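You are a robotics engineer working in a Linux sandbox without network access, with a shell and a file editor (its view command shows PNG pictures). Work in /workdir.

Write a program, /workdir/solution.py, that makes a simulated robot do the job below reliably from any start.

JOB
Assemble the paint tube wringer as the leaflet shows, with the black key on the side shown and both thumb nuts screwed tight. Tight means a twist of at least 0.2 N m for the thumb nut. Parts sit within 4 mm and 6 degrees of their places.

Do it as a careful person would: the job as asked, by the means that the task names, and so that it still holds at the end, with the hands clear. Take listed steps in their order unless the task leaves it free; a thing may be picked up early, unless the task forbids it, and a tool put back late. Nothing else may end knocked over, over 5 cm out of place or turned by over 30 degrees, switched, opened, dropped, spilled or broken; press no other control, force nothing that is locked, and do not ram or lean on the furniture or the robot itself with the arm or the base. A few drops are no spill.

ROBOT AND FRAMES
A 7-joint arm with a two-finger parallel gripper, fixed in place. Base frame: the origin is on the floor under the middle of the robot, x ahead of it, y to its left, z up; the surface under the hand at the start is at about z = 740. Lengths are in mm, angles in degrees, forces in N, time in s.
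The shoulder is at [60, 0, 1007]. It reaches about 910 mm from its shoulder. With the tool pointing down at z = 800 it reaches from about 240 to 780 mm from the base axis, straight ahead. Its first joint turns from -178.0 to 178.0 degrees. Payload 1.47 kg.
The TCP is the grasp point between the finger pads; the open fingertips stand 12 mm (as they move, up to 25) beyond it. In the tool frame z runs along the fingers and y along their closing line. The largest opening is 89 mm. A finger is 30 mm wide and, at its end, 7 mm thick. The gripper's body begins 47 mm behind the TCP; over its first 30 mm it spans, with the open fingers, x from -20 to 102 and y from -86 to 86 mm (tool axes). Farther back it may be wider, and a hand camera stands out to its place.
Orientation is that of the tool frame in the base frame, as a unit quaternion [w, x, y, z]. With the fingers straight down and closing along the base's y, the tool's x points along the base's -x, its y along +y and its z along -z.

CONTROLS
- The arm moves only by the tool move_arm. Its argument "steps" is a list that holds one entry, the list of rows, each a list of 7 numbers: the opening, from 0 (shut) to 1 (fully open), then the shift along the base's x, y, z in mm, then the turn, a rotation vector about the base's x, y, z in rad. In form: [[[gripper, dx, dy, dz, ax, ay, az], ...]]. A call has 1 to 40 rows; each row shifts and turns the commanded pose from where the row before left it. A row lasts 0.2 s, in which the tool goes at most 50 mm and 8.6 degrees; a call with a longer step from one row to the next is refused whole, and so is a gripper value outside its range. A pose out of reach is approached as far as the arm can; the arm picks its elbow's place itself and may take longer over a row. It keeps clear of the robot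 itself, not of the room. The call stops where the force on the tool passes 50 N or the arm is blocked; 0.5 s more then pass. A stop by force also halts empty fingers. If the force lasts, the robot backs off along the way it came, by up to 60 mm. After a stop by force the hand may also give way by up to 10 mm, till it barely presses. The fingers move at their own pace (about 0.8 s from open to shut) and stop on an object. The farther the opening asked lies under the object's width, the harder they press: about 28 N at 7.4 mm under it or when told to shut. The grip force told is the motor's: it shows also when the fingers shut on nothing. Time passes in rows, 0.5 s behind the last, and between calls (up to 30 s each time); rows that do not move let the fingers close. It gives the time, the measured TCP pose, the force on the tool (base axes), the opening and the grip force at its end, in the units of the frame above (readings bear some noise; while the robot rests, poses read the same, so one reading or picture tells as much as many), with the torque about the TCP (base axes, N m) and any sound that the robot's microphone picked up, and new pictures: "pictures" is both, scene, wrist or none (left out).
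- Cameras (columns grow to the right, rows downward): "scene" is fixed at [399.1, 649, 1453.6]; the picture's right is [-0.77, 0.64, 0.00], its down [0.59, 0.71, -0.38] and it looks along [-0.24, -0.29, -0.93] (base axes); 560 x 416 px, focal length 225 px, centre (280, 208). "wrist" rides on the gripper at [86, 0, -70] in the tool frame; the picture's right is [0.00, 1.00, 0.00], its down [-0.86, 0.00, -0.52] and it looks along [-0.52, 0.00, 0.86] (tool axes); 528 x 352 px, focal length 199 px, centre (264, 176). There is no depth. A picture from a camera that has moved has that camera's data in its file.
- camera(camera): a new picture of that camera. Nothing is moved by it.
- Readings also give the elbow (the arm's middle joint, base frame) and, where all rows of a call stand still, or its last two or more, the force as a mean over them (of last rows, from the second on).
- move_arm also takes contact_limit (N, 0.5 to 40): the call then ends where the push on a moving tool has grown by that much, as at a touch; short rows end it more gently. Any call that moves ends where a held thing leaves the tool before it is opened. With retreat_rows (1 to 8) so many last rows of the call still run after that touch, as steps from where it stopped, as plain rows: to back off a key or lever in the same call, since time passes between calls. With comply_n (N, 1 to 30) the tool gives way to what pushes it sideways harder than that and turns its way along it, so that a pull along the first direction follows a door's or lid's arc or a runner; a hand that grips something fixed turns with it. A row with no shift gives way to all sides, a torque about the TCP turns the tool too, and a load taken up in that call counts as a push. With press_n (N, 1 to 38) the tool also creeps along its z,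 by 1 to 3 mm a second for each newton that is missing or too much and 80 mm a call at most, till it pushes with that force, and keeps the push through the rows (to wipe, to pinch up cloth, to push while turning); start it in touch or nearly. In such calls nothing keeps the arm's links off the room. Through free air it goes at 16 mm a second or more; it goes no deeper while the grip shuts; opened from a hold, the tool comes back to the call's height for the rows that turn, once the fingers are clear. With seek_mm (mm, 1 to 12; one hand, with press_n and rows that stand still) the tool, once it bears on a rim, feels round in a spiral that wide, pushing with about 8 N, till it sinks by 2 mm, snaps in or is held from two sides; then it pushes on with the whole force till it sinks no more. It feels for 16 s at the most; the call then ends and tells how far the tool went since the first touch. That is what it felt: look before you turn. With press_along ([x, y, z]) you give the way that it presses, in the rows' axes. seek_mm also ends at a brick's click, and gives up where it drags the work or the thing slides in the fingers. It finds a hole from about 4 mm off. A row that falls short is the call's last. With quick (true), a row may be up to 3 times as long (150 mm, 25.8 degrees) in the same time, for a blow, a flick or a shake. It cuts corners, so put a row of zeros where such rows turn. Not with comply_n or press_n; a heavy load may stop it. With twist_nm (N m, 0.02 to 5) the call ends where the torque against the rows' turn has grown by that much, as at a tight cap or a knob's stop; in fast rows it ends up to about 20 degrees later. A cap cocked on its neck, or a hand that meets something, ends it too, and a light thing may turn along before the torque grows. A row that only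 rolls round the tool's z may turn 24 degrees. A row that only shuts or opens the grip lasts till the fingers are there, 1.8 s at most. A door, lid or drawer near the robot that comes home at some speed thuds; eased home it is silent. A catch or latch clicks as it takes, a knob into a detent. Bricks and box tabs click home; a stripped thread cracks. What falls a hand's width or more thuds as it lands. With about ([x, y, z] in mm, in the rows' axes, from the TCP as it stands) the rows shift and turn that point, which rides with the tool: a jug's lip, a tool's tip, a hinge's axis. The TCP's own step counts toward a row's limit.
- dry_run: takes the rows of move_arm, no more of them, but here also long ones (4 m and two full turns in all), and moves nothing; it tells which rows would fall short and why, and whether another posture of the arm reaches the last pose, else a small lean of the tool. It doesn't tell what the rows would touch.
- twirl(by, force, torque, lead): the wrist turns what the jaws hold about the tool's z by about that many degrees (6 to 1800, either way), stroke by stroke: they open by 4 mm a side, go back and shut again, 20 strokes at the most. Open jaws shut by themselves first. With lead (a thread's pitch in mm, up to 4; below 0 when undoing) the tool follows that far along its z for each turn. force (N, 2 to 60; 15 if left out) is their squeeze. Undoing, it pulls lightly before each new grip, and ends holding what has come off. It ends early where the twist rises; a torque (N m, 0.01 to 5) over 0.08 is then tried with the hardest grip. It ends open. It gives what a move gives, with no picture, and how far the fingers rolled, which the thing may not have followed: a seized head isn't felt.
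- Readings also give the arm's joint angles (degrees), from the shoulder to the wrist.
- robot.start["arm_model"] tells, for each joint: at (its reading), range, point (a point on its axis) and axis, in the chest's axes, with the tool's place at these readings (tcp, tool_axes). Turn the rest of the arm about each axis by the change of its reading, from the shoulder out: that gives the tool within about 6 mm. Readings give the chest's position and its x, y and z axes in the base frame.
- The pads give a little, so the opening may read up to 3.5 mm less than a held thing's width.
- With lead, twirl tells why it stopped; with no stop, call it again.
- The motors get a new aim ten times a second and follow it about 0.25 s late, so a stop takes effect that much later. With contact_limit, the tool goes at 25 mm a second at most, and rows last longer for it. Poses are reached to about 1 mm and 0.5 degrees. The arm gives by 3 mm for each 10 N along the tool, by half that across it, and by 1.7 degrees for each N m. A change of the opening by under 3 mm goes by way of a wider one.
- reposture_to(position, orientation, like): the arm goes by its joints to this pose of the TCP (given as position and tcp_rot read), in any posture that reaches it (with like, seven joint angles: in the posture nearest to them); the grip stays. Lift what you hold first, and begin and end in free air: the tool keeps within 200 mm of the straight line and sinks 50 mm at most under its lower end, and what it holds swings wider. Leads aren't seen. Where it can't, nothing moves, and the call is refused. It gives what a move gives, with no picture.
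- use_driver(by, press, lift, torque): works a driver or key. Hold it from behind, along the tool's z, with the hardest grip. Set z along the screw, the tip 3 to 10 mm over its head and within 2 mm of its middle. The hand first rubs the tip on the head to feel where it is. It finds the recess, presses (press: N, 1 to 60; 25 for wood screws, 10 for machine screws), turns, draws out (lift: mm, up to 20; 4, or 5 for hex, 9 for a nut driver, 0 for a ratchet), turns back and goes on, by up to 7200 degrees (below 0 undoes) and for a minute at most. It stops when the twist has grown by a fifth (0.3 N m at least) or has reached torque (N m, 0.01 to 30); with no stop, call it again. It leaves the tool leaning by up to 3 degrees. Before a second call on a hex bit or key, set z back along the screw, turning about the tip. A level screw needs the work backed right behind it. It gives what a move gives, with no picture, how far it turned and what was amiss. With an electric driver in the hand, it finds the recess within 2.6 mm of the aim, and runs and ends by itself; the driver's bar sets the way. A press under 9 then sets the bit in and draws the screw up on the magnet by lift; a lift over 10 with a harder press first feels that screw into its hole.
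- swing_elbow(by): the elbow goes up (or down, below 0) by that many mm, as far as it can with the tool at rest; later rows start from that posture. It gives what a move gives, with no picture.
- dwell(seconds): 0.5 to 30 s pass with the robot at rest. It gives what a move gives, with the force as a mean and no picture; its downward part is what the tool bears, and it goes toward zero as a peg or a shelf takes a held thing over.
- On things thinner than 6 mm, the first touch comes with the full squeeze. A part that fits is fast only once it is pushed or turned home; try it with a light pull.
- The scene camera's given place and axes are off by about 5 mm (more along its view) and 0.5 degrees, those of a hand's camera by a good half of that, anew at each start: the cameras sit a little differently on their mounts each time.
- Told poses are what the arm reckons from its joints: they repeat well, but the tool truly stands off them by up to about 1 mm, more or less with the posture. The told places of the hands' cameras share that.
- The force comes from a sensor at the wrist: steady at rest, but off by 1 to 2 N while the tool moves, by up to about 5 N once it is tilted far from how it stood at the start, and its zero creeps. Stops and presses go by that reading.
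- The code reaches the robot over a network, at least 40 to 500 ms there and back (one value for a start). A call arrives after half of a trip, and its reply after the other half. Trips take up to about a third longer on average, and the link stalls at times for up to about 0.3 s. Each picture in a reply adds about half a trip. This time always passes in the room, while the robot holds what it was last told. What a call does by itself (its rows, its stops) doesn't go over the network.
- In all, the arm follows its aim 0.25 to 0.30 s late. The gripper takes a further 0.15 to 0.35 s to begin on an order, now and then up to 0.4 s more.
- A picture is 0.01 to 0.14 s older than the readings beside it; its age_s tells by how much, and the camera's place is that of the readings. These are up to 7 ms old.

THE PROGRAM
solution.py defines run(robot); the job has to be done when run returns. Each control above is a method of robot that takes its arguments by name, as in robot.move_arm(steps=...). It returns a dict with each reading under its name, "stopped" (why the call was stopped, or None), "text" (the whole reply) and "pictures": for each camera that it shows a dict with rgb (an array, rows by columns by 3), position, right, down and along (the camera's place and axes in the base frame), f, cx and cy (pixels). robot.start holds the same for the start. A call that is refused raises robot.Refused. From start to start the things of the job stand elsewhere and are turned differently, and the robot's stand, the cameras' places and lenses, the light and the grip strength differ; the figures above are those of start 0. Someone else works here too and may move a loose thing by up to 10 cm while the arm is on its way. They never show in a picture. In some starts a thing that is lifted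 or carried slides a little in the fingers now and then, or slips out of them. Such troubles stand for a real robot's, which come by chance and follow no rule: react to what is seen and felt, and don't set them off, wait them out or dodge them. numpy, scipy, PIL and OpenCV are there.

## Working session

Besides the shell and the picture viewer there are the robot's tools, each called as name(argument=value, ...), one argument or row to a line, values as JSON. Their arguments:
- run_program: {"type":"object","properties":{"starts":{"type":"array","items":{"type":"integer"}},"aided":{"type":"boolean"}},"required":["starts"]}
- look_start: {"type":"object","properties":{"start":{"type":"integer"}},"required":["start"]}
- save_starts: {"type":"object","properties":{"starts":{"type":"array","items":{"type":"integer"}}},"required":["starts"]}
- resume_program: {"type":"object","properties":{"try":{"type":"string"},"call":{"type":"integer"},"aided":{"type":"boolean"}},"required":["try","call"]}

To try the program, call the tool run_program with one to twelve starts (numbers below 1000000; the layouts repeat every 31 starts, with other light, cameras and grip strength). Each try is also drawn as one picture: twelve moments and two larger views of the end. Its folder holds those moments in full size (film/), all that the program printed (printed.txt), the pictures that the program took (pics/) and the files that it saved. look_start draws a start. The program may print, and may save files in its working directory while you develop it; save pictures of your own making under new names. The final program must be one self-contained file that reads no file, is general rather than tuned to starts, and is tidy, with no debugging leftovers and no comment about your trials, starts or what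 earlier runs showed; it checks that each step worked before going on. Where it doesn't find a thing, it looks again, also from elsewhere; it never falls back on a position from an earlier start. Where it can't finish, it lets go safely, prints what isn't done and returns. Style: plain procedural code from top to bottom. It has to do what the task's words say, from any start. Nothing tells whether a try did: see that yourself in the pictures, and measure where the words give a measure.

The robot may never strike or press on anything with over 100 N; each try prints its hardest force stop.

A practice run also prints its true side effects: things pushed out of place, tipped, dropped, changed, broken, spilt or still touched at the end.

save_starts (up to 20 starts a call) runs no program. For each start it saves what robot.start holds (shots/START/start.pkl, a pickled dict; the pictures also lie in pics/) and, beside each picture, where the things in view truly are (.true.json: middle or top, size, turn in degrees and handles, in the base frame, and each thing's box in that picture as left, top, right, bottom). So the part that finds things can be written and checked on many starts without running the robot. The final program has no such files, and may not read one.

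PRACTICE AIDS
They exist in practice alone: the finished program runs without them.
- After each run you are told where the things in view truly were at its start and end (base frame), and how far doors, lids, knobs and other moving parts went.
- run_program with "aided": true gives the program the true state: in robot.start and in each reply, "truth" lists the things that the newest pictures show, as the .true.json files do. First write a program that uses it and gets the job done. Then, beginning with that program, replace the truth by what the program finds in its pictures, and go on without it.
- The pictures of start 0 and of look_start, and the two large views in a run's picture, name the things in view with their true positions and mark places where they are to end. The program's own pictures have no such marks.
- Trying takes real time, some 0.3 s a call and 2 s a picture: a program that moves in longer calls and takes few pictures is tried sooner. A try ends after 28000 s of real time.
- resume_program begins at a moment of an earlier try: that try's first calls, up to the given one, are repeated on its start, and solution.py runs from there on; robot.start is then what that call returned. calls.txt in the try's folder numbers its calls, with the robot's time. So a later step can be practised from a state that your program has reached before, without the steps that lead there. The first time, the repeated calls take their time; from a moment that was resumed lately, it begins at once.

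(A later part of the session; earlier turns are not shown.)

```bash
cd /workdir && ls -la . src dev runs && cat src/a_head.py src/b_move.py src/c_shapes.py
```

```text
.:
total 68
drwxr-xr-x  9 agent agent  4096 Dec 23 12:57 .
drwxr-xr-x 22 root  root   4096 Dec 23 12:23 ..
drwxr-xr-x  2 agent agent  4096 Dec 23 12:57 __pycache__
drwxr-xr-x  2 agent agent  4096 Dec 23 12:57 dev
drwxr-xr-x  2 agent agent  4096 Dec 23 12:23 pics
drwxr-xr-x 23 agent agent  4096 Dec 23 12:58 runs
drwxr-xr-x 33 agent agent  4096 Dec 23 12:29 shots
-rw-r--r--  1 agent agent 28266 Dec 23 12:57 solution.py
drwxr-xr-x  2 agent agent  4096 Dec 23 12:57 src
drwxr-xr-x  3 agent agent  4096 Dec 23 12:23 start0

dev:
total 22508
drwxr-xr-x 2 agent agent    4096 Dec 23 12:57 .
drwxr-xr-x 9 agent agent    4096 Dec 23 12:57 ..
-rw-r--r-- 1 agent agent  561409 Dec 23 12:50 a.png
-rw-r--r-- 1 agent agent 4681099 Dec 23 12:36 b.png
-rwxr-xr-x 1 agent agent      88 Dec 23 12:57 build.sh
-rw-r--r-- 1 agent agent 2478231 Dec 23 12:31 c.png
-rw-r--r-- 1 agent agent 3745937 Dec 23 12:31 d.png
-rw-r--r-- 1 agent agent    6618 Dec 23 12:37 fit0.py
-rw-r--r-- 1 agent agent     718 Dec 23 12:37 frame.pkl
-rw-r--r-- 1 agent agent     752 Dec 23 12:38 frame2.pkl
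-rw-r--r-- 1 agent agent     805 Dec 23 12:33 geo.py
-rw-r--r-- 1 agent agent     875 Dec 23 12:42 hand.py
-rw-r--r-- 1 agent agent    1615 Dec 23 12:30 lib0.py
-rw-r--r-- 1 agent agent 2136517 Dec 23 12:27 m0.png
-rw-r--r-- 1 agent agent 3105088 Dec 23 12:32 m12.png
-rw-r--r-- 1 agent agent  719875 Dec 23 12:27 m18.png
-rw-r--r-- 1 agent agent 3441381 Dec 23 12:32 m21.png
-rw-r--r-- 1 agent agent 2076557 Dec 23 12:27 m6.png
-rw-r--r-- 1 agent agent    1362 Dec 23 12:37 m_frame.py
-rw-r--r-- 1 agent agent    2274 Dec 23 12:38 m_parts.py
-rw-r--r-- 1 agent agent     406 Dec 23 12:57 main_survey.py
-rw-r--r-- 1 agent agent     320 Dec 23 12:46 main_sweep.py
-rw-r--r-- 1 agent agent     588 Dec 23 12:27 mont.py
-rw-r--r-- 1 agent agent     753 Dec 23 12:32 mont2.py
-rw-r--r-- 1 agent agent     595 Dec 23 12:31 sheet.py
-rw-r--r-- 1 agent agent     880 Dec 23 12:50 t1.py
-rw-r--r-- 1 agent agent    1188 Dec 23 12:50 t2.py
-rw-r--r-- 1 agent agent    1992 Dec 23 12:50 t_common.py

runs:
total 92
drwxr-xr-x 23 agent agent 4096 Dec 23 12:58 .
drwxr-xr-x  9 agent agent 4096 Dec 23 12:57 ..
drwxr-xr-x  3 agent agent 4096 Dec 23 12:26 002_start1
drwxr-xr-x  4 agent agent 4096 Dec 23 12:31 004_start0
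drwxr-xr-x  4 agent agent 4096 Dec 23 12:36 005_start0
drwxr-xr-x  4 agent agent 4096 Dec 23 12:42 006_start0
drwxr-xr-x  4 agent agent 4096 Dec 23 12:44 007_start0
drwxr-xr-x  4 agent agent 4096 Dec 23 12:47 008_start1
drwxr-xr-x  4 agent agent 4096 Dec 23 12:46 008_start13
drwxr-xr-x  4 agent agent 4096 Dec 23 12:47 008_start28
drwxr-xr-x  4 agent agent 4096 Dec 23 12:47 008_start6
drwxr-xr-x  4 agent agent 4096 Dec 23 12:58 009_start0
drwxr-xr-x  4 agent agent 4096 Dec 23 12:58 009_start1
drwxr-xr-x  4 agent agent 4096 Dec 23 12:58 009_start14
drwxr-xr-x  4 agent agent 4096 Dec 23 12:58 009_start15
drwxr-xr-x  4 agent agent 4096 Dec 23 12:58 009_start19
drwxr-xr-x  4 agent agent 4096 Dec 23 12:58 009_start22
drwxr-xr-x  4 agent agent 4096 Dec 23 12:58 009_start25
drwxr-xr-x  4 agent agent 4096 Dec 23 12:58 009_start28
drwxr-xr-x  4 agent agent 4096 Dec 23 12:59 009_start29
drwxr-xr-x  4 agent agent 4096 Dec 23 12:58 009_start30
drwxr-xr-x  4 agent agent 4096 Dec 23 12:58 009_start6
drwxr-xr-x  4 agent agent 4096 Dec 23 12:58 009_start8

src:
total 44
drwxr-xr-x 2 agent agent  4096 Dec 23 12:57 .
drwxr-xr-x 9 agent agent  4096 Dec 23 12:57 ..
-rw-r--r-- 1 agent agent  2701 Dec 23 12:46 a_head.py
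-rw-r--r-- 1 agent agent  2838 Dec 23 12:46 b_move.py
-rw-r--r-- 1 agent agent  6018 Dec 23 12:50 c_shapes.py
-rw-r--r-- 1 agent agent 10486 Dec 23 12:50 d_see.py
-rw-r--r-- 1 agent agent  5817 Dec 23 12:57 e_find.py
"""Assemble the paint tube wringer: two rollers, two bearing blocks, the bridge plate, two thumb nuts.

Everything is found with the wrist camera by fitting simple solid models to its pictures.
Lengths are in mm and angles in degrees; a pose is a 4 x 4 matrix.
"""
from types import SimpleNamespace

import cv2
import numpy as np
from scipy.spatial.transform import Rotation

TABLE = 740.0
SHOULDER = np.array([60.0, 0.0, 1007.0])
FULL_OPENING = 89.0
TRAVEL_Z = TABLE + 180
UP = np.array([0.0, 0.0, 1.0])


# ---------------------------------------------------------------- poses

def pose(place=(0, 0, 0), turn=(0, 0, 0)):
    """A pose from a place and a rotation vector."""
    T = np.eye(4)
    T[:3, :3] = cv2.Rodrigues(np.radians(np.asarray(turn, float)))[0]
    T[:3, 3] = place
    return T


def apply(T, points):
    return np.asarray(points, float) @ T[:3, :3].T + T[:3, 3]


def inverse(T):
    return np.linalg.inv(T)


def shifted(T, by):
    return pose(by) @ T


def at_height(T, z):
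    return shifted(T, UP * (z - T[2, 3]))


def turn_between(A, B):
    """The rotation vector, in base axes, that takes pose A's axes to pose B's."""
    return Rotation.from_matrix(B[:3, :3] @ A[:3, :3].T).as_rotvec(degrees=True)


def yaw_of(T):
    return np.degrees(np.arctan2(T[1, 0], T[0, 0]))


def direction(angle):
    return np.array([np.cos(np.radians(angle)), np.sin(np.radians(angle)), 0.0])


def polar(place):
    """Level distance and bearing of a place from the shoulder."""
    x, y = place[0] - SHOULDER[0], place[1] - SHOULDER[1]
    return np.hypot(x, y), np.degrees(np.arctan2(y, x))


def from_polar(radius, bearing, z):
    return SHOULDER * [1, 1, 0] + radius * direction(bearing) + z * UP


def tool_pose(place, heading, lean=(0, 0, 0)):
    """Fingers down with the camera facing along heading, then leant by a level rotation vector."""
    return pose(place, lean) @ pose(turn=UP * heading) @ pose(turn=(0, 180, 0))


def heading_and_lean(T):
    axis = np.cross(-UP, T[:3, 2])
    size = np.linalg.norm(axis)
    lean = axis / max(size, 1e-9) * np.degrees(np.arctan2(size, -T[2, 2]))
    return yaw_of(pose(turn=-lean) @ T @ pose(turn=(0, 180, 0))), lean


def wrist_spin(T):
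    """About what the last joint reads with the tool at T and the elbow up."""
    return (polar(T[:3, 3])[1] - heading_and_lean(T)[0]) % 360 - 180


def in_reach(T):
    """Whether the arm gets to T without being stretched, folded up or at the last joint's stop."""
    to_flange = T[:3, 3] - 246.5 * T[:3, 2] - SHOULDER
    along = to_flange @ T[:3, 2]
    across = np.sqrt(to_flange @ to_flange - along ** 2)
    return 170 < np.hypot(along, across - 76) < 636 and abs(wrist_spin(T)) < 168


# ---------------------------------------------------------------- moving the arm

def told_pose(reply):
    w, x, y, z = reply["tcp_rot"]
    return pose(reply["position"], Rotation.from_quat([x, y, z, w]).as_rotvec(degrees=True))


def take_reply(job, reply, aim=None):
    """Keep track of the commanded pose: near the aim after a whole move, else where the tool stands."""
    job.reply = reply
    job.tool = told_pose(reply)
    if aim is None or reply["stopped"] or np.linalg.norm(job.tool[:3, 3] - aim[:3, 3]) > 3:
        job.aim = job.tool.copy()
    else:
        job.aim = pose(turn=0.25 * turn_between(aim, job.tool)) @ aim
        job.aim[:3, 3] = 0.75 * aim[:3, 3] + 0.25 * job.tool[:3, 3]


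def follow(job, poses, **options):
    """Go through the poses, a row for each. Returns why the arm stopped, or None."""
    for first in range(0, len(poses), 40):
        rows, last = [], job.aim
        for T in poses[first:first + 40]:
            turn = np.radians(turn_between(last, T))
            rows.append([job.grip, *(T[:3, 3] - last[:3, 3]).tolist(), *turn.tolist()])
            last = T
        take_reply(job, job.robot.move_arm(steps=[rows], **options), last)
        if job.reply["stopped"]:
            return job.reply["stopped"]
    return None


def line(A, B, step):
    """Poses along the straight way from A to B, at most step mm apart."""
    shift, turn = B[:3, 3] - A[:3, 3], turn_between(A, B)
    count = int(max(np.linalg.norm(shift) / step, np.linalg.norm(turn) / 6)) + 1
    poses = []
    for part in np.arange(1, count + 1) / count:
        T = pose(turn=part * turn) @ A
        T[:3, 3] = A[:3, 3] + part * shift
        poses.append(T)
    return poses


def arc(A, B, spin, step):
    """Poses from A to B round the shoulder, turning the way that keeps the last joint off its stops."""
    ends = []
    for T in (A, B):
        ends.append(np.r_[polar(T[:3, 3]), T[2, 3], wrist_spin(T), heading_and_lean(T)[1]])
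    ends[0][3] += 360 * np.round((spin - ends[0][3]) / 360)
    change = ends[1] - ends[0]
    length = np.linalg.norm([change[0], np.radians(change[1]) * max(ends[0][0], ends[1][0]), change[2]])
    turn = abs(change[1] - change[3]) + np.linalg.norm(change[4:])
    count = int(max(length / step, turn / 7.5)) + 1
    poses = []
    for part in np.arange(1, count + 1) / count:
        radius, bearing, z, spin, *lean = ends[0] + part * change
        poses.append(tool_pose(from_polar(radius, bearing, z), bearing - spin - 180, lean))
    return poses


def move(job, T, step=20, **options):
    return follow(job, line(job.aim, T, step), **options)


def swing(job, T, step=40):
    return follow(job, arc(job.aim, T, job.reply["joint angles"][6], step))


def set_opening(job, width):
    job.grip = float(np.clip(width / FULL_OPENING, 0, 1))
    follow(job, [job.aim] * 3)


# ---------------------------------------------------------------- shapes
# A shape is a list of solids. A solid fills the box from lo to hi, or is the cylinder along one
# axis inside that box. A hole is only a rim to be seen. Plain solids lack the thing's colour.

def box(xs, ys, zs, plain=False):
    lo, hi = np.sort(np.array([xs, ys, zs], float), axis=1).T
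    return SimpleNamespace(lo=lo, hi=hi, axis=None, hole=False, plain=plain)


def upright(x, y, radius, zs, plain=False, hole=False):
    solid = box((x - radius, x + radius), (y - radius, y + radius), zs, plain)
    solid.axis, solid.hole = 2, hole
    return solid


def shaft(xs, radius):
    solid = box(xs, (-radius, radius), (-radius, radius))
    solid.axis = 0
    return solid


def both(size):
    return -size, size


# The frame's x runs along the rollers toward the key's side; its white table lies toward -y.
POST_TOP, STUD_TOP = 100.0, 120.7
STUDS = [(50.0, -17.0), (-50.0, 17.0)]
FRAME = [box(both(80), (-74.7, 40.2), (0, 5.8)), box(both(39.7), (-69.6, -20.2), (5.8, 40), plain=True)]
for side in (1, -1):
    FRAME += [box((side * 44.6, side * 55.5), ys, (5.8, top))
              for ys, top in (((-27.4, -6.2), POST_TOP), ((-6.2, 6.2), 28.8), ((6.2, 27.4), POST_TOP))]
FRAME += [upright(x, y, 2.4, (POST_TOP, STUD_TOP), plain=True) for x, y in STUDS]

CRADLE = [box(both(62), both(60), (0, 6))] + [box((s * 46, s * 56), both(64), (6, 24)) for s in (1, -1)]
RIMMED_ROLLER = [shaft(both(62), 4.8), shaft(both(40.4), 12.8), shaft((40.4, 43), 15.3), shaft((-43, -40.4), 15.3)]
KEY = box((71, 88), both(22), both(2.2), plain=True)
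KEY_ROLLER = [shaft((-62, 61), 4.8), shaft(both(38), 12.8), KEY]
BLOCK = [box(both(7.25), both(4.8), both(16.5))] + [box((s * 7.25, s * 10.25), both(10.8), both(16.5)) for s in (1, -1)]
PLATE = [box(both(62), both(28), (0, 5.8)), box(both(21.5), both(5.7), (5.8, 24))]
PLATE += [upright(x, y, 3.8, (0, 5.8), hole=True) for x, y in STUDS]
NUT = [upright(0, 0, 12.4, both(7)), upright(0, 0, 3.15, both(7), hole=True)]


def tip_reach(opening):
    """How far the fingertips stand beyond the TCP."""
    return np.interp(opening, [0, 12, 27, 40, 62, 89], [24.3, 25.1, 25.1, 24.1, 20.8, 12.3])


def hand_shape(opening):
    """The fingers (first four solids), their links, the gripper's body and its camera."""
    tip, half = tip_reach(opening), opening / 2
    shape = []
    for thick, wide, zs in ((7, 15, (tip - 10, tip)), (12.5, 15, (tip - 41, tip - 10)),
                            (24, 14, (tip - 55, tip - 41)), (min(50, 86 - half), 12, (-85, tip - 55))):
        shape += [box(both(wide), (s * half, s * (half + thick)), zs) for s in (1, -1)]
    return shape + [box(both(23), both(52), (-80, -47)), box(both(37), both(52), (-250, -80)),
                    box((-56, -37), both(20), (-124, -83)), box((70, 105), both(16), (-100, -64)),
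                    box((37, 80), both(6), (-125, -90))]


def corners(solid):
    """Points whose hull is the solid."""
    if solid.axis is None:
        unit = np.array(list(np.ndindex(2, 2, 2)), float)
    else:
        angle = np.tile(np.linspace(0, 2 * np.pi, 16, endpoint=False), 2)
        unit = np.c_[np.repeat([0, 1], 16), 0.5 + 0.5 * np.cos(angle), 0.5 + 0.5 * np.sin(angle)]
        unit = np.roll(unit, solid.axis, axis=1)
    return solid.lo + unit * (solid.hi - solid.lo)


def outline(shape, eye, step):
    """Points on a shape's edges and contours as seen from eye, with the edges' directions."""
    points, tangents = [], []
    for solid in shape:
        size, middle = solid.hi - solid.lo, (solid.hi + solid.lo) / 2
        for a in range(3) if solid.axis is None else [solid.axis]:
            e0, e1, e2 = np.roll(np.eye(3), -a, axis=0)
            if solid.axis is None:
                offsets = [(s * e1 + t * e2) * size / 2 for s in (1, -1) for t in (1, -1)]
            else:
                radius, seen = size @ e1 / 2, eye - middle
                angle = np.linspace(0, 2 * np.pi, max(16, int(8 * radius / step)), endpoint=False)[:, None]
                for end in [np.sign(seen[a])] if solid.hole else [1, -1]:
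                    points.append(middle + end * e0 * size / 2 + radius * (np.cos(angle) * e1 + np.sin(angle) * e2))
                    tangents.append(np.cos(angle) * e2 - np.sin(angle) * e1)
                distance, offsets = np.hypot(seen @ e1, seen @ e2), []
                if not solid.hole and distance > radius:
                    angles = np.arctan2(seen @ e2, seen @ e1) + np.arccos(radius / distance) * np.array([1, -1])
                    offsets = [radius * (np.cos(t) * e1 + np.sin(t) * e2) for t in angles]
            count = int(max(size[a] - 2, 0) / step) + 1
            along = ((np.arange(count) + 0.5) / count - 0.5)[:, None] * max(size[a] - 2, 0) * e0
            for offset in offsets:
                points.append(middle + offset + along)
                tangents.append(np.tile(e0, (count, 1)))
    return np.vstack(points), np.vstack(tangents)


def screened(shape, eye, points, grow):
    """Which points the shape, grown by so much all round, hides from eye (all in the shape's axes)."""
    rays = points - eye
    rays[np.abs(rays) < 1e-9] = 1e-9
    hidden = np.zeros(len(points), bool)
    for solid in shape:
        if solid.hole:
            continue
        near, far = np.sort([(solid.lo - grow - eye) / rays, (solid.hi + grow - eye) / rays], axis=0)
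        enter, leave = near.max(axis=1), far.min(axis=1)
        if solid.axis is not None:
            across = [a for a in range(3) if a != solid.axis]
            start, way = (eye - (solid.lo + solid.hi) / 2)[across], rays[:, across]
            radius = (solid.hi - solid.lo)[across[0]] / 2 + grow
            a, b = (way ** 2).sum(axis=1), way @ start
            root = np.sqrt(np.maximum(b * b - a * (start @ start - radius ** 2), 0))
            enter, leave = np.maximum(enter, (-b - root) / a), np.minimum(leave, (root - b) / a)
        hidden |= (enter < leave) & (enter < 1) & (enter > 0)
    return hidden
```

```bash
cd /workdir && cat src/d_see.py src/e_find.py dev/t_common.py dev/main_survey.py dev/build.sh dev/sheet.py
```

```text
# ---------------------------------------------------------------- pictures

def colour_maps(rgb):
    """Where the picture is red paint, brass, wood, fluted metal or black, judged against its greys."""
    soft = cv2.GaussianBlur(rgb, (0, 0), 0.7)
    top = soft.max(axis=2)
    greys = soft[(soft.min(axis=2) > 0.72 * top) & (top > 50) & (top < 250)]
    grey = np.median(greys, axis=0) if len(greys) > 500 else np.full(3, 128.0)
    balanced = (soft * grey.mean() / grey).astype(np.float32)
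    hue, _, value = cv2.split(cv2.cvtColor(balanced, cv2.COLOR_RGB2HSV))
    hue = (hue + 180) % 360 - 180
    tint = (value - balanced.min(axis=2)) / (value + 15)
    light = rgb.mean(axis=2)
    ripple = np.abs(light - cv2.GaussianBlur(light, (0, 0), 1.5)) * (cv2.dilate(tint, np.ones((3, 3))) < 0.25)
    return {"red": (np.abs(hue) < 17) & (tint > 0.17),
            "brass": (hue > 34) & (hue < 66) & (tint > 0.2),
            "wood": (hue > 15) & (hue < 40) & (tint > 0.25),
            "metal": (cv2.GaussianBlur(ripple, (0, 0), 2) > 0.03 * grey.mean()) & (tint < 0.25),
            "black": (value < 0.55 * grey.mean()) & (tint < 0.25)}


def make_view(picture, tool, opening):
    told = pose(picture["position"])
    told[:3, :3] = Rotation.from_matrix(np.c_[picture["right"], picture["down"], picture["along"]]).as_matrix()
    rgb = picture["rgb"].astype(np.float32)
    return SimpleNamespace(rgb=rgb, maps=colour_maps(rgb), told=told, camera=told, f=picture["f"],
                           centre=np.array([picture["cx"], picture["cy"]]) - 0.5,
                           tool=tool, hand=hand_shape(opening)[:9])


def look(job):
    """A fresh picture from the wrist camera, once the arm has come to rest."""
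    follow(job, [job.aim], pictures="wrist")
    view = make_view(job.reply["pictures"]["wrist"], job.tool, job.reply["opening"])
    view.camera = view.told @ job.mount
    return view


def project(view, points):
    local = apply(inverse(view.camera), points)
    return view.centre + view.f * local[..., :2] / np.maximum(local[..., 2:], 1.0)


def on_level(view, pixel, z):
    """The point at height z that shows at this pixel."""
    ray = view.camera[:3, :3] @ np.r_[(np.asarray(pixel) - view.centre) / view.f, 1]
    return view.camera[:3, 3] + ray * (z - view.camera[2, 3]) / min(ray[2], -0.05)


def paint(view, shape, T, plain=1):
    """The shape's silhouette: 1 for its coloured solids, plain for the others."""
    mask = np.zeros(view.rgb.shape[:2], np.uint8)
    solids = [(apply(T, corners(solid)), solid.plain) for solid in shape if not solid.hole]
    for points, is_plain in sorted(solids, key=lambda entry: entry[0][:, 2].max()):
        hull = cv2.convexHull(np.clip(project(view, points) * 16, -60000, 60000).astype(np.int32))
        cv2.fillConvexPoly(mask, hull, plain if is_plain else 1, shift=4)
    return mask


def in_sight(view, points, screens):
    """Which points are inside the picture and behind neither the hand nor one of the screens."""
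    pixels = project(view, points)
    seen = ((pixels > 4) & (pixels < np.array(view.rgb.shape[1::-1]) - 5)).all(axis=1)
    for shape, T, grow in [(view.hand, view.tool, 1.5)] + [(thing.shape, thing.pose, 0.5) for thing in screens]:
        back = inverse(T)
        seen &= ~screened(shape, apply(back, view.camera[:3, 3]), apply(back, points), grow)
    return seen


def match_edges(view, shape, T, span, screens):
    """Look across each visible model edge, up to span pixels, for an edge in the picture."""
    eye = apply(inverse(T), view.camera[:3, 3])
    local, tangents = outline(shape, eye, 2.5 * np.linalg.norm(eye) / view.f)
    points = apply(T, local)
    pixels = project(view, points)
    along = project(view, apply(T, local + 0.1 * tangents)) - pixels
    length = np.linalg.norm(along, axis=1)
    keep = ~screened(shape, eye, local, -0.15) & in_sight(view, points, screens)
    keep &= length > 0.025 * view.f / np.linalg.norm(eye)
    points, pixels, along = points[keep], pixels[keep], along[keep] / length[keep, None]
    normals = along[:, ::-1] * [-1, 1]
    if not keep.any():
        return points, normals, np.zeros(0), np.zeros(0)
    steps = np.arange(-span - 1, span + 1.01, 0.5)
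    profile = 0
    for aside in (-1, 0, 1):
        at = (pixels[:, None] + steps[:, None] * normals[:, None] + aside * along[:, None]).astype(np.float32)
        profile = profile + cv2.remap(view.rgb, at, None, cv2.INTER_CUBIC, borderMode=cv2.BORDER_REPLICATE) / 3
    slope = np.linalg.norm(profile[:, 2:] - profile[:, :-2], axis=2)
    before, here, after, steps = slope[:, :-2], slope[:, 1:-1], slope[:, 2:], steps[2:-2]
    merit = here * (here >= after) * (here > before) * np.exp(-(steps / span) ** 2)
    best = np.arange(len(points)), merit.argmax(axis=1)
    bend = np.minimum(before[best] - 2 * here[best] + after[best], -1e-6)
    offsets = steps[best[1]] + np.clip(0.25 * (before[best] - after[best]) / bend, -0.5, 0.5)
    weights = np.minimum(here[best] / 40, 1) * (here[best] > 8) * (merit[best] > 0)
    return points, normals, offsets, weights


def fit(views, shape, T, play, spans=(4, 3, 2, 1.5, 1.5), screens=(), axes=np.eye(4), mount_play=None):
    """Move a shape till its edges lie on those in the views. Returns its pose and the share of edges that do.

    play gives how far off T may be: three shifts and three turns, along the given axes. With
    mount_play the camera's place on its mount is adjusted too, in the views themselves.
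    """
    spread = np.maximum(np.r_[play, np.zeros(6) if mount_play is None else mount_play], 1e-4)
    total, basis, share = np.zeros(12), axes[:3, :3], 0.0
    for span in spans:
        slopes, offsets, weights = [], [], []
        for view in views:
            points, normals, offset, weight = match_edges(view, shape, T, span, screens)
            local = apply(inverse(view.camera), points)
            pull = np.c_[normals, -(normals * local[:, :2]).sum(axis=1) / local[:, 2]] * view.f / local[:, 2:]
            in_base = pull @ view.camera[:3, :3].T
            slopes.append(np.c_[in_base @ basis, np.radians(np.cross(points - T[:3, 3], in_base) @ basis),
                                -pull, -np.radians(np.cross(local, pull))])
            offsets.append(offset)
            weights.append(weight)
        slopes, offsets, weights = np.vstack(slopes), np.concatenate(offsets), np.concatenate(weights)
        if len(offsets) < 15:
            return T, 0.0
        change = np.zeros(12)
        for _ in range(6):
            trust = weights / (1 + ((offsets - slopes @ change) / max(0.5, span / 4)) ** 2)
            normal = slopes.T @ (slopes * trust[:, None]) + np.diag(4 / spread ** 2)
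            change = np.linalg.solve(normal, slopes.T @ (trust * offsets) - 4 * total / spread ** 2)
        total += change
        share = np.mean((np.abs(offsets - slopes @ change) < 0.8) & (weights > 0))
        place = T[:3, 3] + basis @ change[:3]
        T = pose(turn=basis @ change[3:6]) @ T
        T[:3, 3] = place
        if mount_play is not None:
            for view in views:
                view.camera = view.camera @ pose(change[6:9], change[9:])
    return T, share


def unseen(view, screens):
    """The pixels taken up by the hand and the screens."""
    mask = paint(view, view.hand, view.tool)
    for thing in screens:
        mask |= paint(view, thing.shape, thing.pose)
    return cv2.dilate(mask, np.ones((5, 5))) > 0


def overlap(view, shape, T, colour, blind, slide=0):
    """How well the silhouette covers the colour and nothing else, sliding it by up to so many pixels.

    Returns the best score, 0 to 1, and the pose that goes with it.
    """
    mask = paint(view, shape, T, plain=0)
    if mask.sum() < 40:
        return 0.0, T
    around = cv2.dilate(mask, np.ones((9, 9)))
    left, top, width, height = cv2.boundingRect(around)
    inside, around = (m[top:top + height, left:left + width].astype(np.float32) for m in (mask, around))
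    window = np.s_[top:top + height + 2 * slide, left:left + width + 2 * slide]
    known, coloured = (np.pad(m, slide)[window].astype(np.float32) for m in (~blind, view.maps[colour] & ~blind))
    hits = cv2.matchTemplate(coloured, inside, cv2.TM_CCORR)
    area = np.maximum(cv2.matchTemplate(known, inside, cv2.TM_CCORR), 0.75 * inside.sum())
    scores = hits / (area + cv2.matchTemplate(coloured, around, cv2.TM_CCORR) - hits)
    _, score, _, where = cv2.minMaxLoc(scores)
    moved = on_level(view, project(view, T[:3, 3]) + where - slide, T[2, 3])
    return score, shifted(T, moved - T[:3, 3])


def patches(view, colour, blind, least, most):
    """The middles, just above the table, of the patches of a colour with an area in this range (mm2)."""
    mask = cv2.morphologyEx((view.maps[colour] & ~blind).astype(np.uint8), cv2.MORPH_OPEN, np.ones((3, 3)))
    mask = cv2.morphologyEx(mask, cv2.MORPH_CLOSE, np.ones((3, 3)))
    _, _, stats, middles = cv2.connectedComponentsWithStats(mask)
    places = []
    for pixels, middle in zip(stats[1:, cv2.CC_STAT_AREA], middles[1:]):
        place = on_level(view, middle, TABLE + 15)
        distance = np.linalg.norm(place - view.camera[:3, 3])
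        depth = apply(inverse(view.camera), place)[2]
        if least < pixels * depth ** 3 / distance / view.f ** 2 < most and distance < 2 * (view.camera[2, 3] - TABLE):
            places.append(place)
    return places


def search(view, kind, place, blind):
    """The best score and pose of a kind of thing lying near a place, in any of the ways that it rests."""
    slide = int(0.35 * kind.size * view.f / apply(inverse(view.camera), place)[2]) + 3
    best = 0.0, None
    for rest in kind.rests:
        def lying(at, yaw):
            return pose((at[0], at[1], TABLE), UP * yaw) @ rest

        tries = []
        for yaw in range(0, kind.symmetry, 12):
            score, T = overlap(view, kind.shape, lying(place, yaw), kind.colour, blind, slide)
            tries.append((score, yaw, T[:3, 3]))
        for step in (4, 2):
            _, yaw, at = max(tries, key=lambda entry: entry[0])
            tries = []
            for turn in (0, -step, step) if kind.symmetry > 1 else (0,):
                score, T = overlap(view, kind.shape, lying(at, yaw + turn), kind.colour, blind, slide // 3 + 1)
                tries.append((score, yaw + turn, T[:3, 3]))
        score, yaw, at = max(tries, key=lambda entry: entry[0])
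        if score > best[0]:
            best = score, lying(at, yaw)
    return best


# ---------------------------------------------------------------- finding things

def kind_of(name, shape, colour, size, symmetry, rests, area, **more):
    """rests: its poses on a level surface; symmetry: the turn that leaves its looks alike; area: of its colour."""
    return SimpleNamespace(name=name, shape=shape, colour=colour, size=size, symmetry=symmetry,
                           rests=rests, area=area, **more)


FRAME_KIND = kind_of("frame", FRAME, "red", 160, 360, [pose()], (5000, 70000))
CRADLE_KIND = kind_of("cradle", CRADLE, "wood", 130, 180, [pose()], (2000, 30000))
RIMMED_KIND = kind_of("rimmed roller", RIMMED_ROLLER, "metal", 100, 180, [pose(UP * 27), pose(UP * 15.5)], (1200, 9000))
KEY_KIND = kind_of("key roller", KEY_ROLLER, "metal", 100, 180, [pose(UP * 27), pose(UP * 13)], (1200, 9000))
BLOCK_KIND = kind_of("bearing block", BLOCK, "brass", 35, 180,
                     [pose(UP * 16.5), pose(UP * 11, (90, 0, 0)), pose(UP * 10.25, (0, 90, 0))], (200, 2600))
PLATE_KIND = kind_of("bridge plate", PLATE, "red", 124, 180, [pose()], (2500, 12000))
NUT_KIND = kind_of("thumb nut", NUT, "brass", 30, 1, [pose(UP * 7)], (200, 2000))
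LEAFLET = [box(both(210), (0, 300), (-4, 0))]
LEAFLET_REST = pose(UP * 5, (60, 0, 0))
ON_TABLE = (5, 5, 0.5, 0.2, 0.2, 6)


def thing_at(kind, T, score=1.0):
    return SimpleNamespace(kind=kind, shape=kind.shape, pose=T, score=score)


def apart(A, B):
    return np.linalg.norm(A[:3, 3] - B[:3, 3])


def rise(job, z=TRAVEL_Z):
    if job.aim[2, 3] < z - 1:
        move(job, at_height(job.aim, z))


def view_from(job, T):
    rise(job)
    swing(job, T)
    return look(job)


def find_frame(job):
    """Sweep the camera along the table till the frame has been seen well and passed. Returns the views."""
    views, best = [], None
    for radius, facing in ((490, -90), (570, 90), (400, -50)):
        for bearing in (100, 72, 44, 16, -12, -40)[::-int(np.sign(facing))]:
            view = view_from(job, tool_pose(from_polar(radius, bearing, TABLE + 240), bearing + facing))
            views.append(view)
            blind, in_view = unseen(view, []), False
            for place in patches(view, "red", blind, *FRAME_KIND.area):
                score, T = search(view, FRAME_KIND, place, blind)
                if score > 0.6:
                    T, share = fit([view], FRAME, T, (10, 10, 5, 0, 0, 5))
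                    in_view |= share > 0.55
                    if share > 0.55 and (best is None or score * share > best.score):
                        best = thing_at(FRAME_KIND, at_height(T, TABLE), score * share)
            if best is not None and not in_view:
                break
        if best is not None:
            job.frame = best
            return views
    raise RuntimeError("the frame was not found")


def survey_pose(place, heading, z):
    """A pose over a place, drawn in and turned as far as the arm needs."""
    radius, bearing = polar(place)
    spin = np.clip((bearing - heading) % 360 - 180, -155, 155)
    return tool_pose(from_polar(np.clip(radius, 330, 650), bearing, z), bearing - spin - 180)


def calibrate(job, earlier):
    """See the frame from all round, to learn its place and how the camera truly sits. Returns the views."""
    middle, views = apply(job.frame.pose, (0, -15, 0)), []
    headings = yaw_of(job.frame.pose) + np.array([0, 60, 120, 180, 240, 300])
    poses = [survey_pose(middle + 35 * (-1) ** n * direction(heading), heading, TRAVEL_Z)
             for n, heading in enumerate(headings)]
    for T in sorted(poses, key=wrist_spin):
        views.append(view_from(job, T))
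    T, _ = fit(views, FRAME, job.frame.pose, (10, 10, 0, 0, 0, 4), (10, 8, 6, 4, 3), mount_play=(5, 5, 5, 0.5, 0.5, 0.5))
    T, share = fit(views, FRAME, T, (3, 3, 0, 0, 0, 1), (2, 1.5, 1.5), mount_play=(2, 2, 2, 0.3, 0.3, 0.3))
    if share < 0.6:
        raise RuntimeError("the frame could not be measured")
    job.frame.pose, job.mount = T, inverse(views[0].told) @ views[0].camera
    for view in earlier:
        view.camera = view.told @ job.mount
    return views


def find_leaflet(job, views):
    """The leaflet stands behind the frame; it is known by its eight red drawings and the white between them."""
    columns = np.array([-152, -50, 51, 153])
    red = [(x + dx, y + dy, 0) for x in columns for y in (56, 182) for dx in (-24, 0, 24) for dy in (-20, 0, 20)]
    white = [(x + dx, y, 0) for x in columns for dx in (-25, 25) for y in (2, 125, 245)]
    white += [(x, y, 0) for x in (-250, -225, -203, -101, 0, 101, 203, 225, 250) for y in (75, 95, 200, 220)]
    marks = apply(LEAFLET_REST, red + white)
    maps = []
    for view in views:
        known = ~unseen(view, [job.frame])
        redness = cv2.GaussianBlur((view.maps["red"] & known).astype(np.float32), (0, 0), 3)
        maps.append(np.dstack([redness * known, known]).astype(np.float32))
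    T = job.frame.pose @ pose((0, 230, 0))
    for wide, deep, turn, step, turn_step in ((280, 154, 48, 14, 6), (15, 15, 8, 3, 2)):
        grid = np.mgrid[-wide:wide + 1:step, -deep:deep + 1:step, 0:1].reshape(3, -1).T
        places, best = apply(T, grid), (-1, None)
        for yaw in yaw_of(T) + np.arange(-turn, turn + 1, turn_step):
            points = places[:, None] + apply(pose(turn=UP * yaw), marks)
            sums = sum(cv2.remap(m, project(view, points).astype(np.float32), None, cv2.INTER_NEAREST)
                       for view, m in zip(views, maps))
            redness = sums[..., 0] / (sums[..., 1] + 0.1)
            scores = redness[:, :len(red)].mean(axis=1) - redness[:, len(red):].mean(axis=1)
            if scores.max() > best[0]:
                best = scores.max(), pose(places[scores.argmax()], UP * yaw)
        score, T = best
    return SimpleNamespace(shape=LEAFLET, pose=T @ LEAFLET_REST, score=score)


import sys, json, glob, pickle, time
from PIL import Image
for f in sorted(glob.glob('/workdir/src/*.py')): exec(compile(open(f).read(),f,'exec'))
np.set_printoptions(precision=2,suppress=True,linewidth=150)
MOUNT=np.eye(4); MOUNT[:3,:3]=np.array([[0,1,0],[-.8541,0,-.52],[-.52,0,.8541]]).T; MOUNT[:3,3]=[86.3,0,-69.6]
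def loadv(path,opening=89,mount=np.eye(4)):
    c=json.load(open(path.replace('.png','.json'))); c['rgb']=np.array(Image.open(path).convert('RGB'))
    v=make_view(c,np.eye(4),opening); v.tool=v.told@inverse(MOUNT); v.camera=v.told@mount; v.path=path; return v
def overlay(v,items,sc=1,crop=None,screens=()):
    im=cv2.resize(v.rgb.astype(np.uint8),None,fx=sc,fy=sc,interpolation=cv2.INTER_CUBIC); al=[]
    for shape,T,*col in items:
        uv=project(v,match_edges(v,shape,T,2,screens)[0]); al.append(uv)
        for u in uv: cv2.circle(im,tuple(((u+.5)*sc).astype(int)),1 if sc>2 else 0,col[0] if col else (0,255,0),-1)
    if crop and len(np.vstack(al)):
        al=np.vstack(al); a=np.maximum((al.min(0)-crop)*sc,0).astype(int); b=((al.max(0)+crop)*sc).astype(int); im=im[a[1]:b[1],a[0]:b[0]]
    return im
def classes(v):
    o=np.full(v.rgb.shape,110,np.uint8)
    for k,c in (('black',(0,0,0)),('metal',(0,255,255)),('wood',(120,70,20)),('red',(255,0,0)),('brass',(255,255,0))): o[v.maps[k]]=c
    o[unseen(v,[])]//=2; o[unseen(v,[]),2]=160
    return o
def tile(ims,path='/workdir/dev/a.png',W=1600):
    rows=[];cur=[];w=0
    for i in ims:
        if w+i.shape[1]>W and cur: rows.append(cur);cur=[];w=0
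        cur.append(i);w+=i.shape[1]
    rows.append(cur);W=max(sum(i.shape[1] for i in r) for r in rows)
    o=np.zeros((sum(max(i.shape[0] for i in r) for r in rows),W,3),np.uint8);y=0
    for r in rows:
        x=0
        for i in r: o[y:y+i.shape[0],x:x+i.shape[1]]=i;x+=i.shape[1]
        y+=max(i.shape[0] for i in r)
    Image.fromarray(o).save(path)
def sp(T): return f"{T[:3,3]} yaw {yaw_of(T):.1f} tilt {np.degrees(np.arccos(min(1,T[2,2]))):.1f}"
import pickle
def run(robot):
    job = SimpleNamespace(robot=robot, grip=1.0, mount=np.eye(4))
    take_reply(job, robot.start)
    a=find_frame(job); b=calibrate(job,a)
    L=find_leaflet(job,a+b)
    pickle.dump((job.frame.pose,job.mount,L.pose),open('out.pkl','wb'))
    print(len(a),np.round(job.mount[:3,3],1),np.round(turn_between(np.eye(4),job.mount),2),round(L.score,2),job.reply['joint angles'])
#!/bin/sh
cd /workdir; cat src/*.py $1 > solution.py; python3 -m py_compile solution.py
import sys, numpy as np
from PIL import Image, ImageDraw
# usage: sheet.py out scale cols files...
out=sys.argv[1]; sc=float(sys.argv[2]); cols=int(sys.argv[3]); fs=sys.argv[4:]
ims=[Image.open(f).convert('RGB') for f in fs]
w=max(i.width for i in ims); h=max(i.height for i in ims)
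W,H=int(w*sc),int(h*sc)
rows=(len(ims)+cols-1)//cols
o=Image.new('RGB',(W*cols,H*rows))
for k,(i,f) in enumerate(zip(ims,fs)):
    j=i.resize((int(i.width*sc),int(i.height*sc)),Image.LANCZOS)
    ImageDraw.Draw(j).text((3,3),f.split('/')[-1],fill=(255,255,0))
    o.paste(j,((k%cols)*W,(k//cols)*H))
o.save(out)
```

View /workdir/start0/pics/000_scene.png

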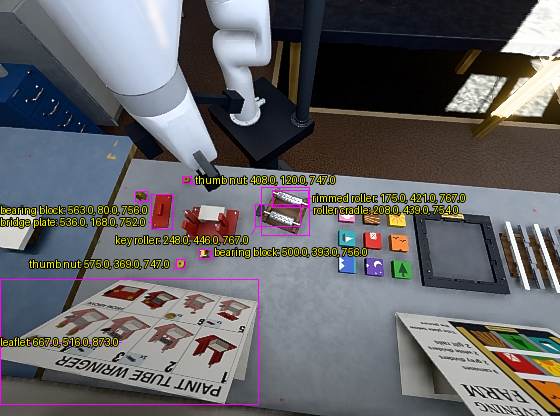

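```bash
cd /workdir && cat shots/0/pics/000_scene.true.json; ls runs/009_start0 runs/009_start0/pics runs/005_start0/pics; nproc; free -g; python3 dev/sheet.py dev/b.png 1.0 3 runs/009_start0/pics/*_wrist.png
```

```text
{"time_s": 0.0, "things": [{"name": "rimmed roller", "centre": [175.0, 421.0, 767.0], "size": [124.0, 31.0, 31.0], "yaw": -61.0, "tilt": 0, "foot_top_z": [752.0, 782.0], "box": [272, 190, 308, 207]}, {"name": "key roller", "centre": [248.0, 446.0, 767.0], "size": [150.0, 44.0, 26.0], "yaw": -61.0, "tilt": 0, "foot_top_z": [754.0, 780.0], "box": [255, 204, 300, 226]}, {"name": "bearing block", "centre": [500.0, 393.0, 756.0], "size": [21.0, 22.0, 33.0], "yaw": 59.0, "tilt": 0, "foot_top_z": [740.0, 773.0], "box": [199, 249, 210, 259]}, {"name": "bearing block", "centre": [563.0, 80.0, 756.0], "size": [21.0, 22.0, 33.0], "yaw": 146.0, "tilt": 0, "foot_top_z": [740.0, 773.0], "box": [135, 191, 147, 201]}, {"name": "bridge plate", "centre": [536.0, 168.0, 752.0], "size": [124.0, 56.0, 24.0], "yaw": -126.0, "tilt": 0, "foot_top_z": [740.0, 764.0], "box": [151, 194, 172, 229]}, {"name": "thumb nut", "centre": [575.0, 369.0, 747.0], "size": [26.0, 26.0, 14.0], "yaw": 88.0, "tilt": 0, "foot_top_z": [740.0, 754.0], "box": [176, 259, 185, 268]}, {"name": "thumb nut", "centre": [408.0, 120.0, 747.0], "size": [26.0, 26.0, 14.0], "yaw": -71.0, "tilt": 0, "foot_top_z": [740.0, 754.0], "box": [182, 176, 191, 183]}, {"name": "roller cradle", "centre": [208.0, 439.0, 754.0], "size": [128.0, 130.0, 29.0], "yaw": -61.0, "tilt": 0, "foot_top_z": [740.0, 769.0], "box": [261, 187, 309, 235]}, {"name": "leaflet", "centre": [667.0, 516.0, 873.0], "size": [420.0, 193.0, 265.0], "yaw": -48.0, "tilt": 0, "foot_top_z": [740.0, 1005.0], "box": [0, 279, 258, 404]}]}runs/005_start0/pics:
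000_scene.json
000_scene.png
000_wrist.json
000_wrist.png
002_wrist.json
002_wrist.png
003_wrist.json
003_wrist.png
005_scene.json
005_scene.png
005_wrist.json
005_wrist.png
006_wrist.json
006_wrist.png
007_wrist.json
007_wrist.png
008_wrist.json
008_wrist.png
010_scene.json
010_scene.png
010_wrist.json
010_wrist.png
011_wrist.json
011_wrist.png
012_wrist.json
012_wrist.png
013_wrist.json
013_wrist.png
015_wrist.json
015_wrist.png
016_wrist.json
016_wrist.png
017_wrist.json
017_wrist.png
019_wrist.json
019_wrist.png
023_wrist.json
023_wrist.png
027_wrist.json
027_wrist.png
031_wrist.json
031_wrist.png
035_wrist.json
035_wrist.png
039_wrist.json
039_wrist.png
043_wrist.json
043_wrist.png
047_wrist.json
047_wrist.png
051_wrist.json
051_wrist.png
055_wrist.json
055_wrist.png
059_wrist.json
059_wrist.png
063_wrist.json
063_wrist.png
067_wrist.json
067_wrist.png
070_wrist.json
070_wrist.png
074_wrist.json
074_wrist.png
080_wrist.json
080_wrist.png

runs/009_start0:
calls.txt
film
film.png
out.pkl
pics
printed.txt
solution.py

runs/009_start0/pics:
000_scene.json
000_scene.png
000_wrist.json
000_wrist.png
002_wrist.json
002_wrist.png
005_wrist.json
005_wrist.png
007_wrist.json
007_wrist.png
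010_wrist.json
010_wrist.png
012_wrist.json
012_wrist.png
015_wrist.json
015_wrist.png
018_wrist.json
018_wrist.png
020_wrist.json
020_wrist.png
023_wrist.json
023_wrist.png
025_wrist.json
025_wrist.png
2
               total        used        free      shared  buff/cache   available
Mem:               3           0           3           0           0           3
Swap:              0           0           0
```

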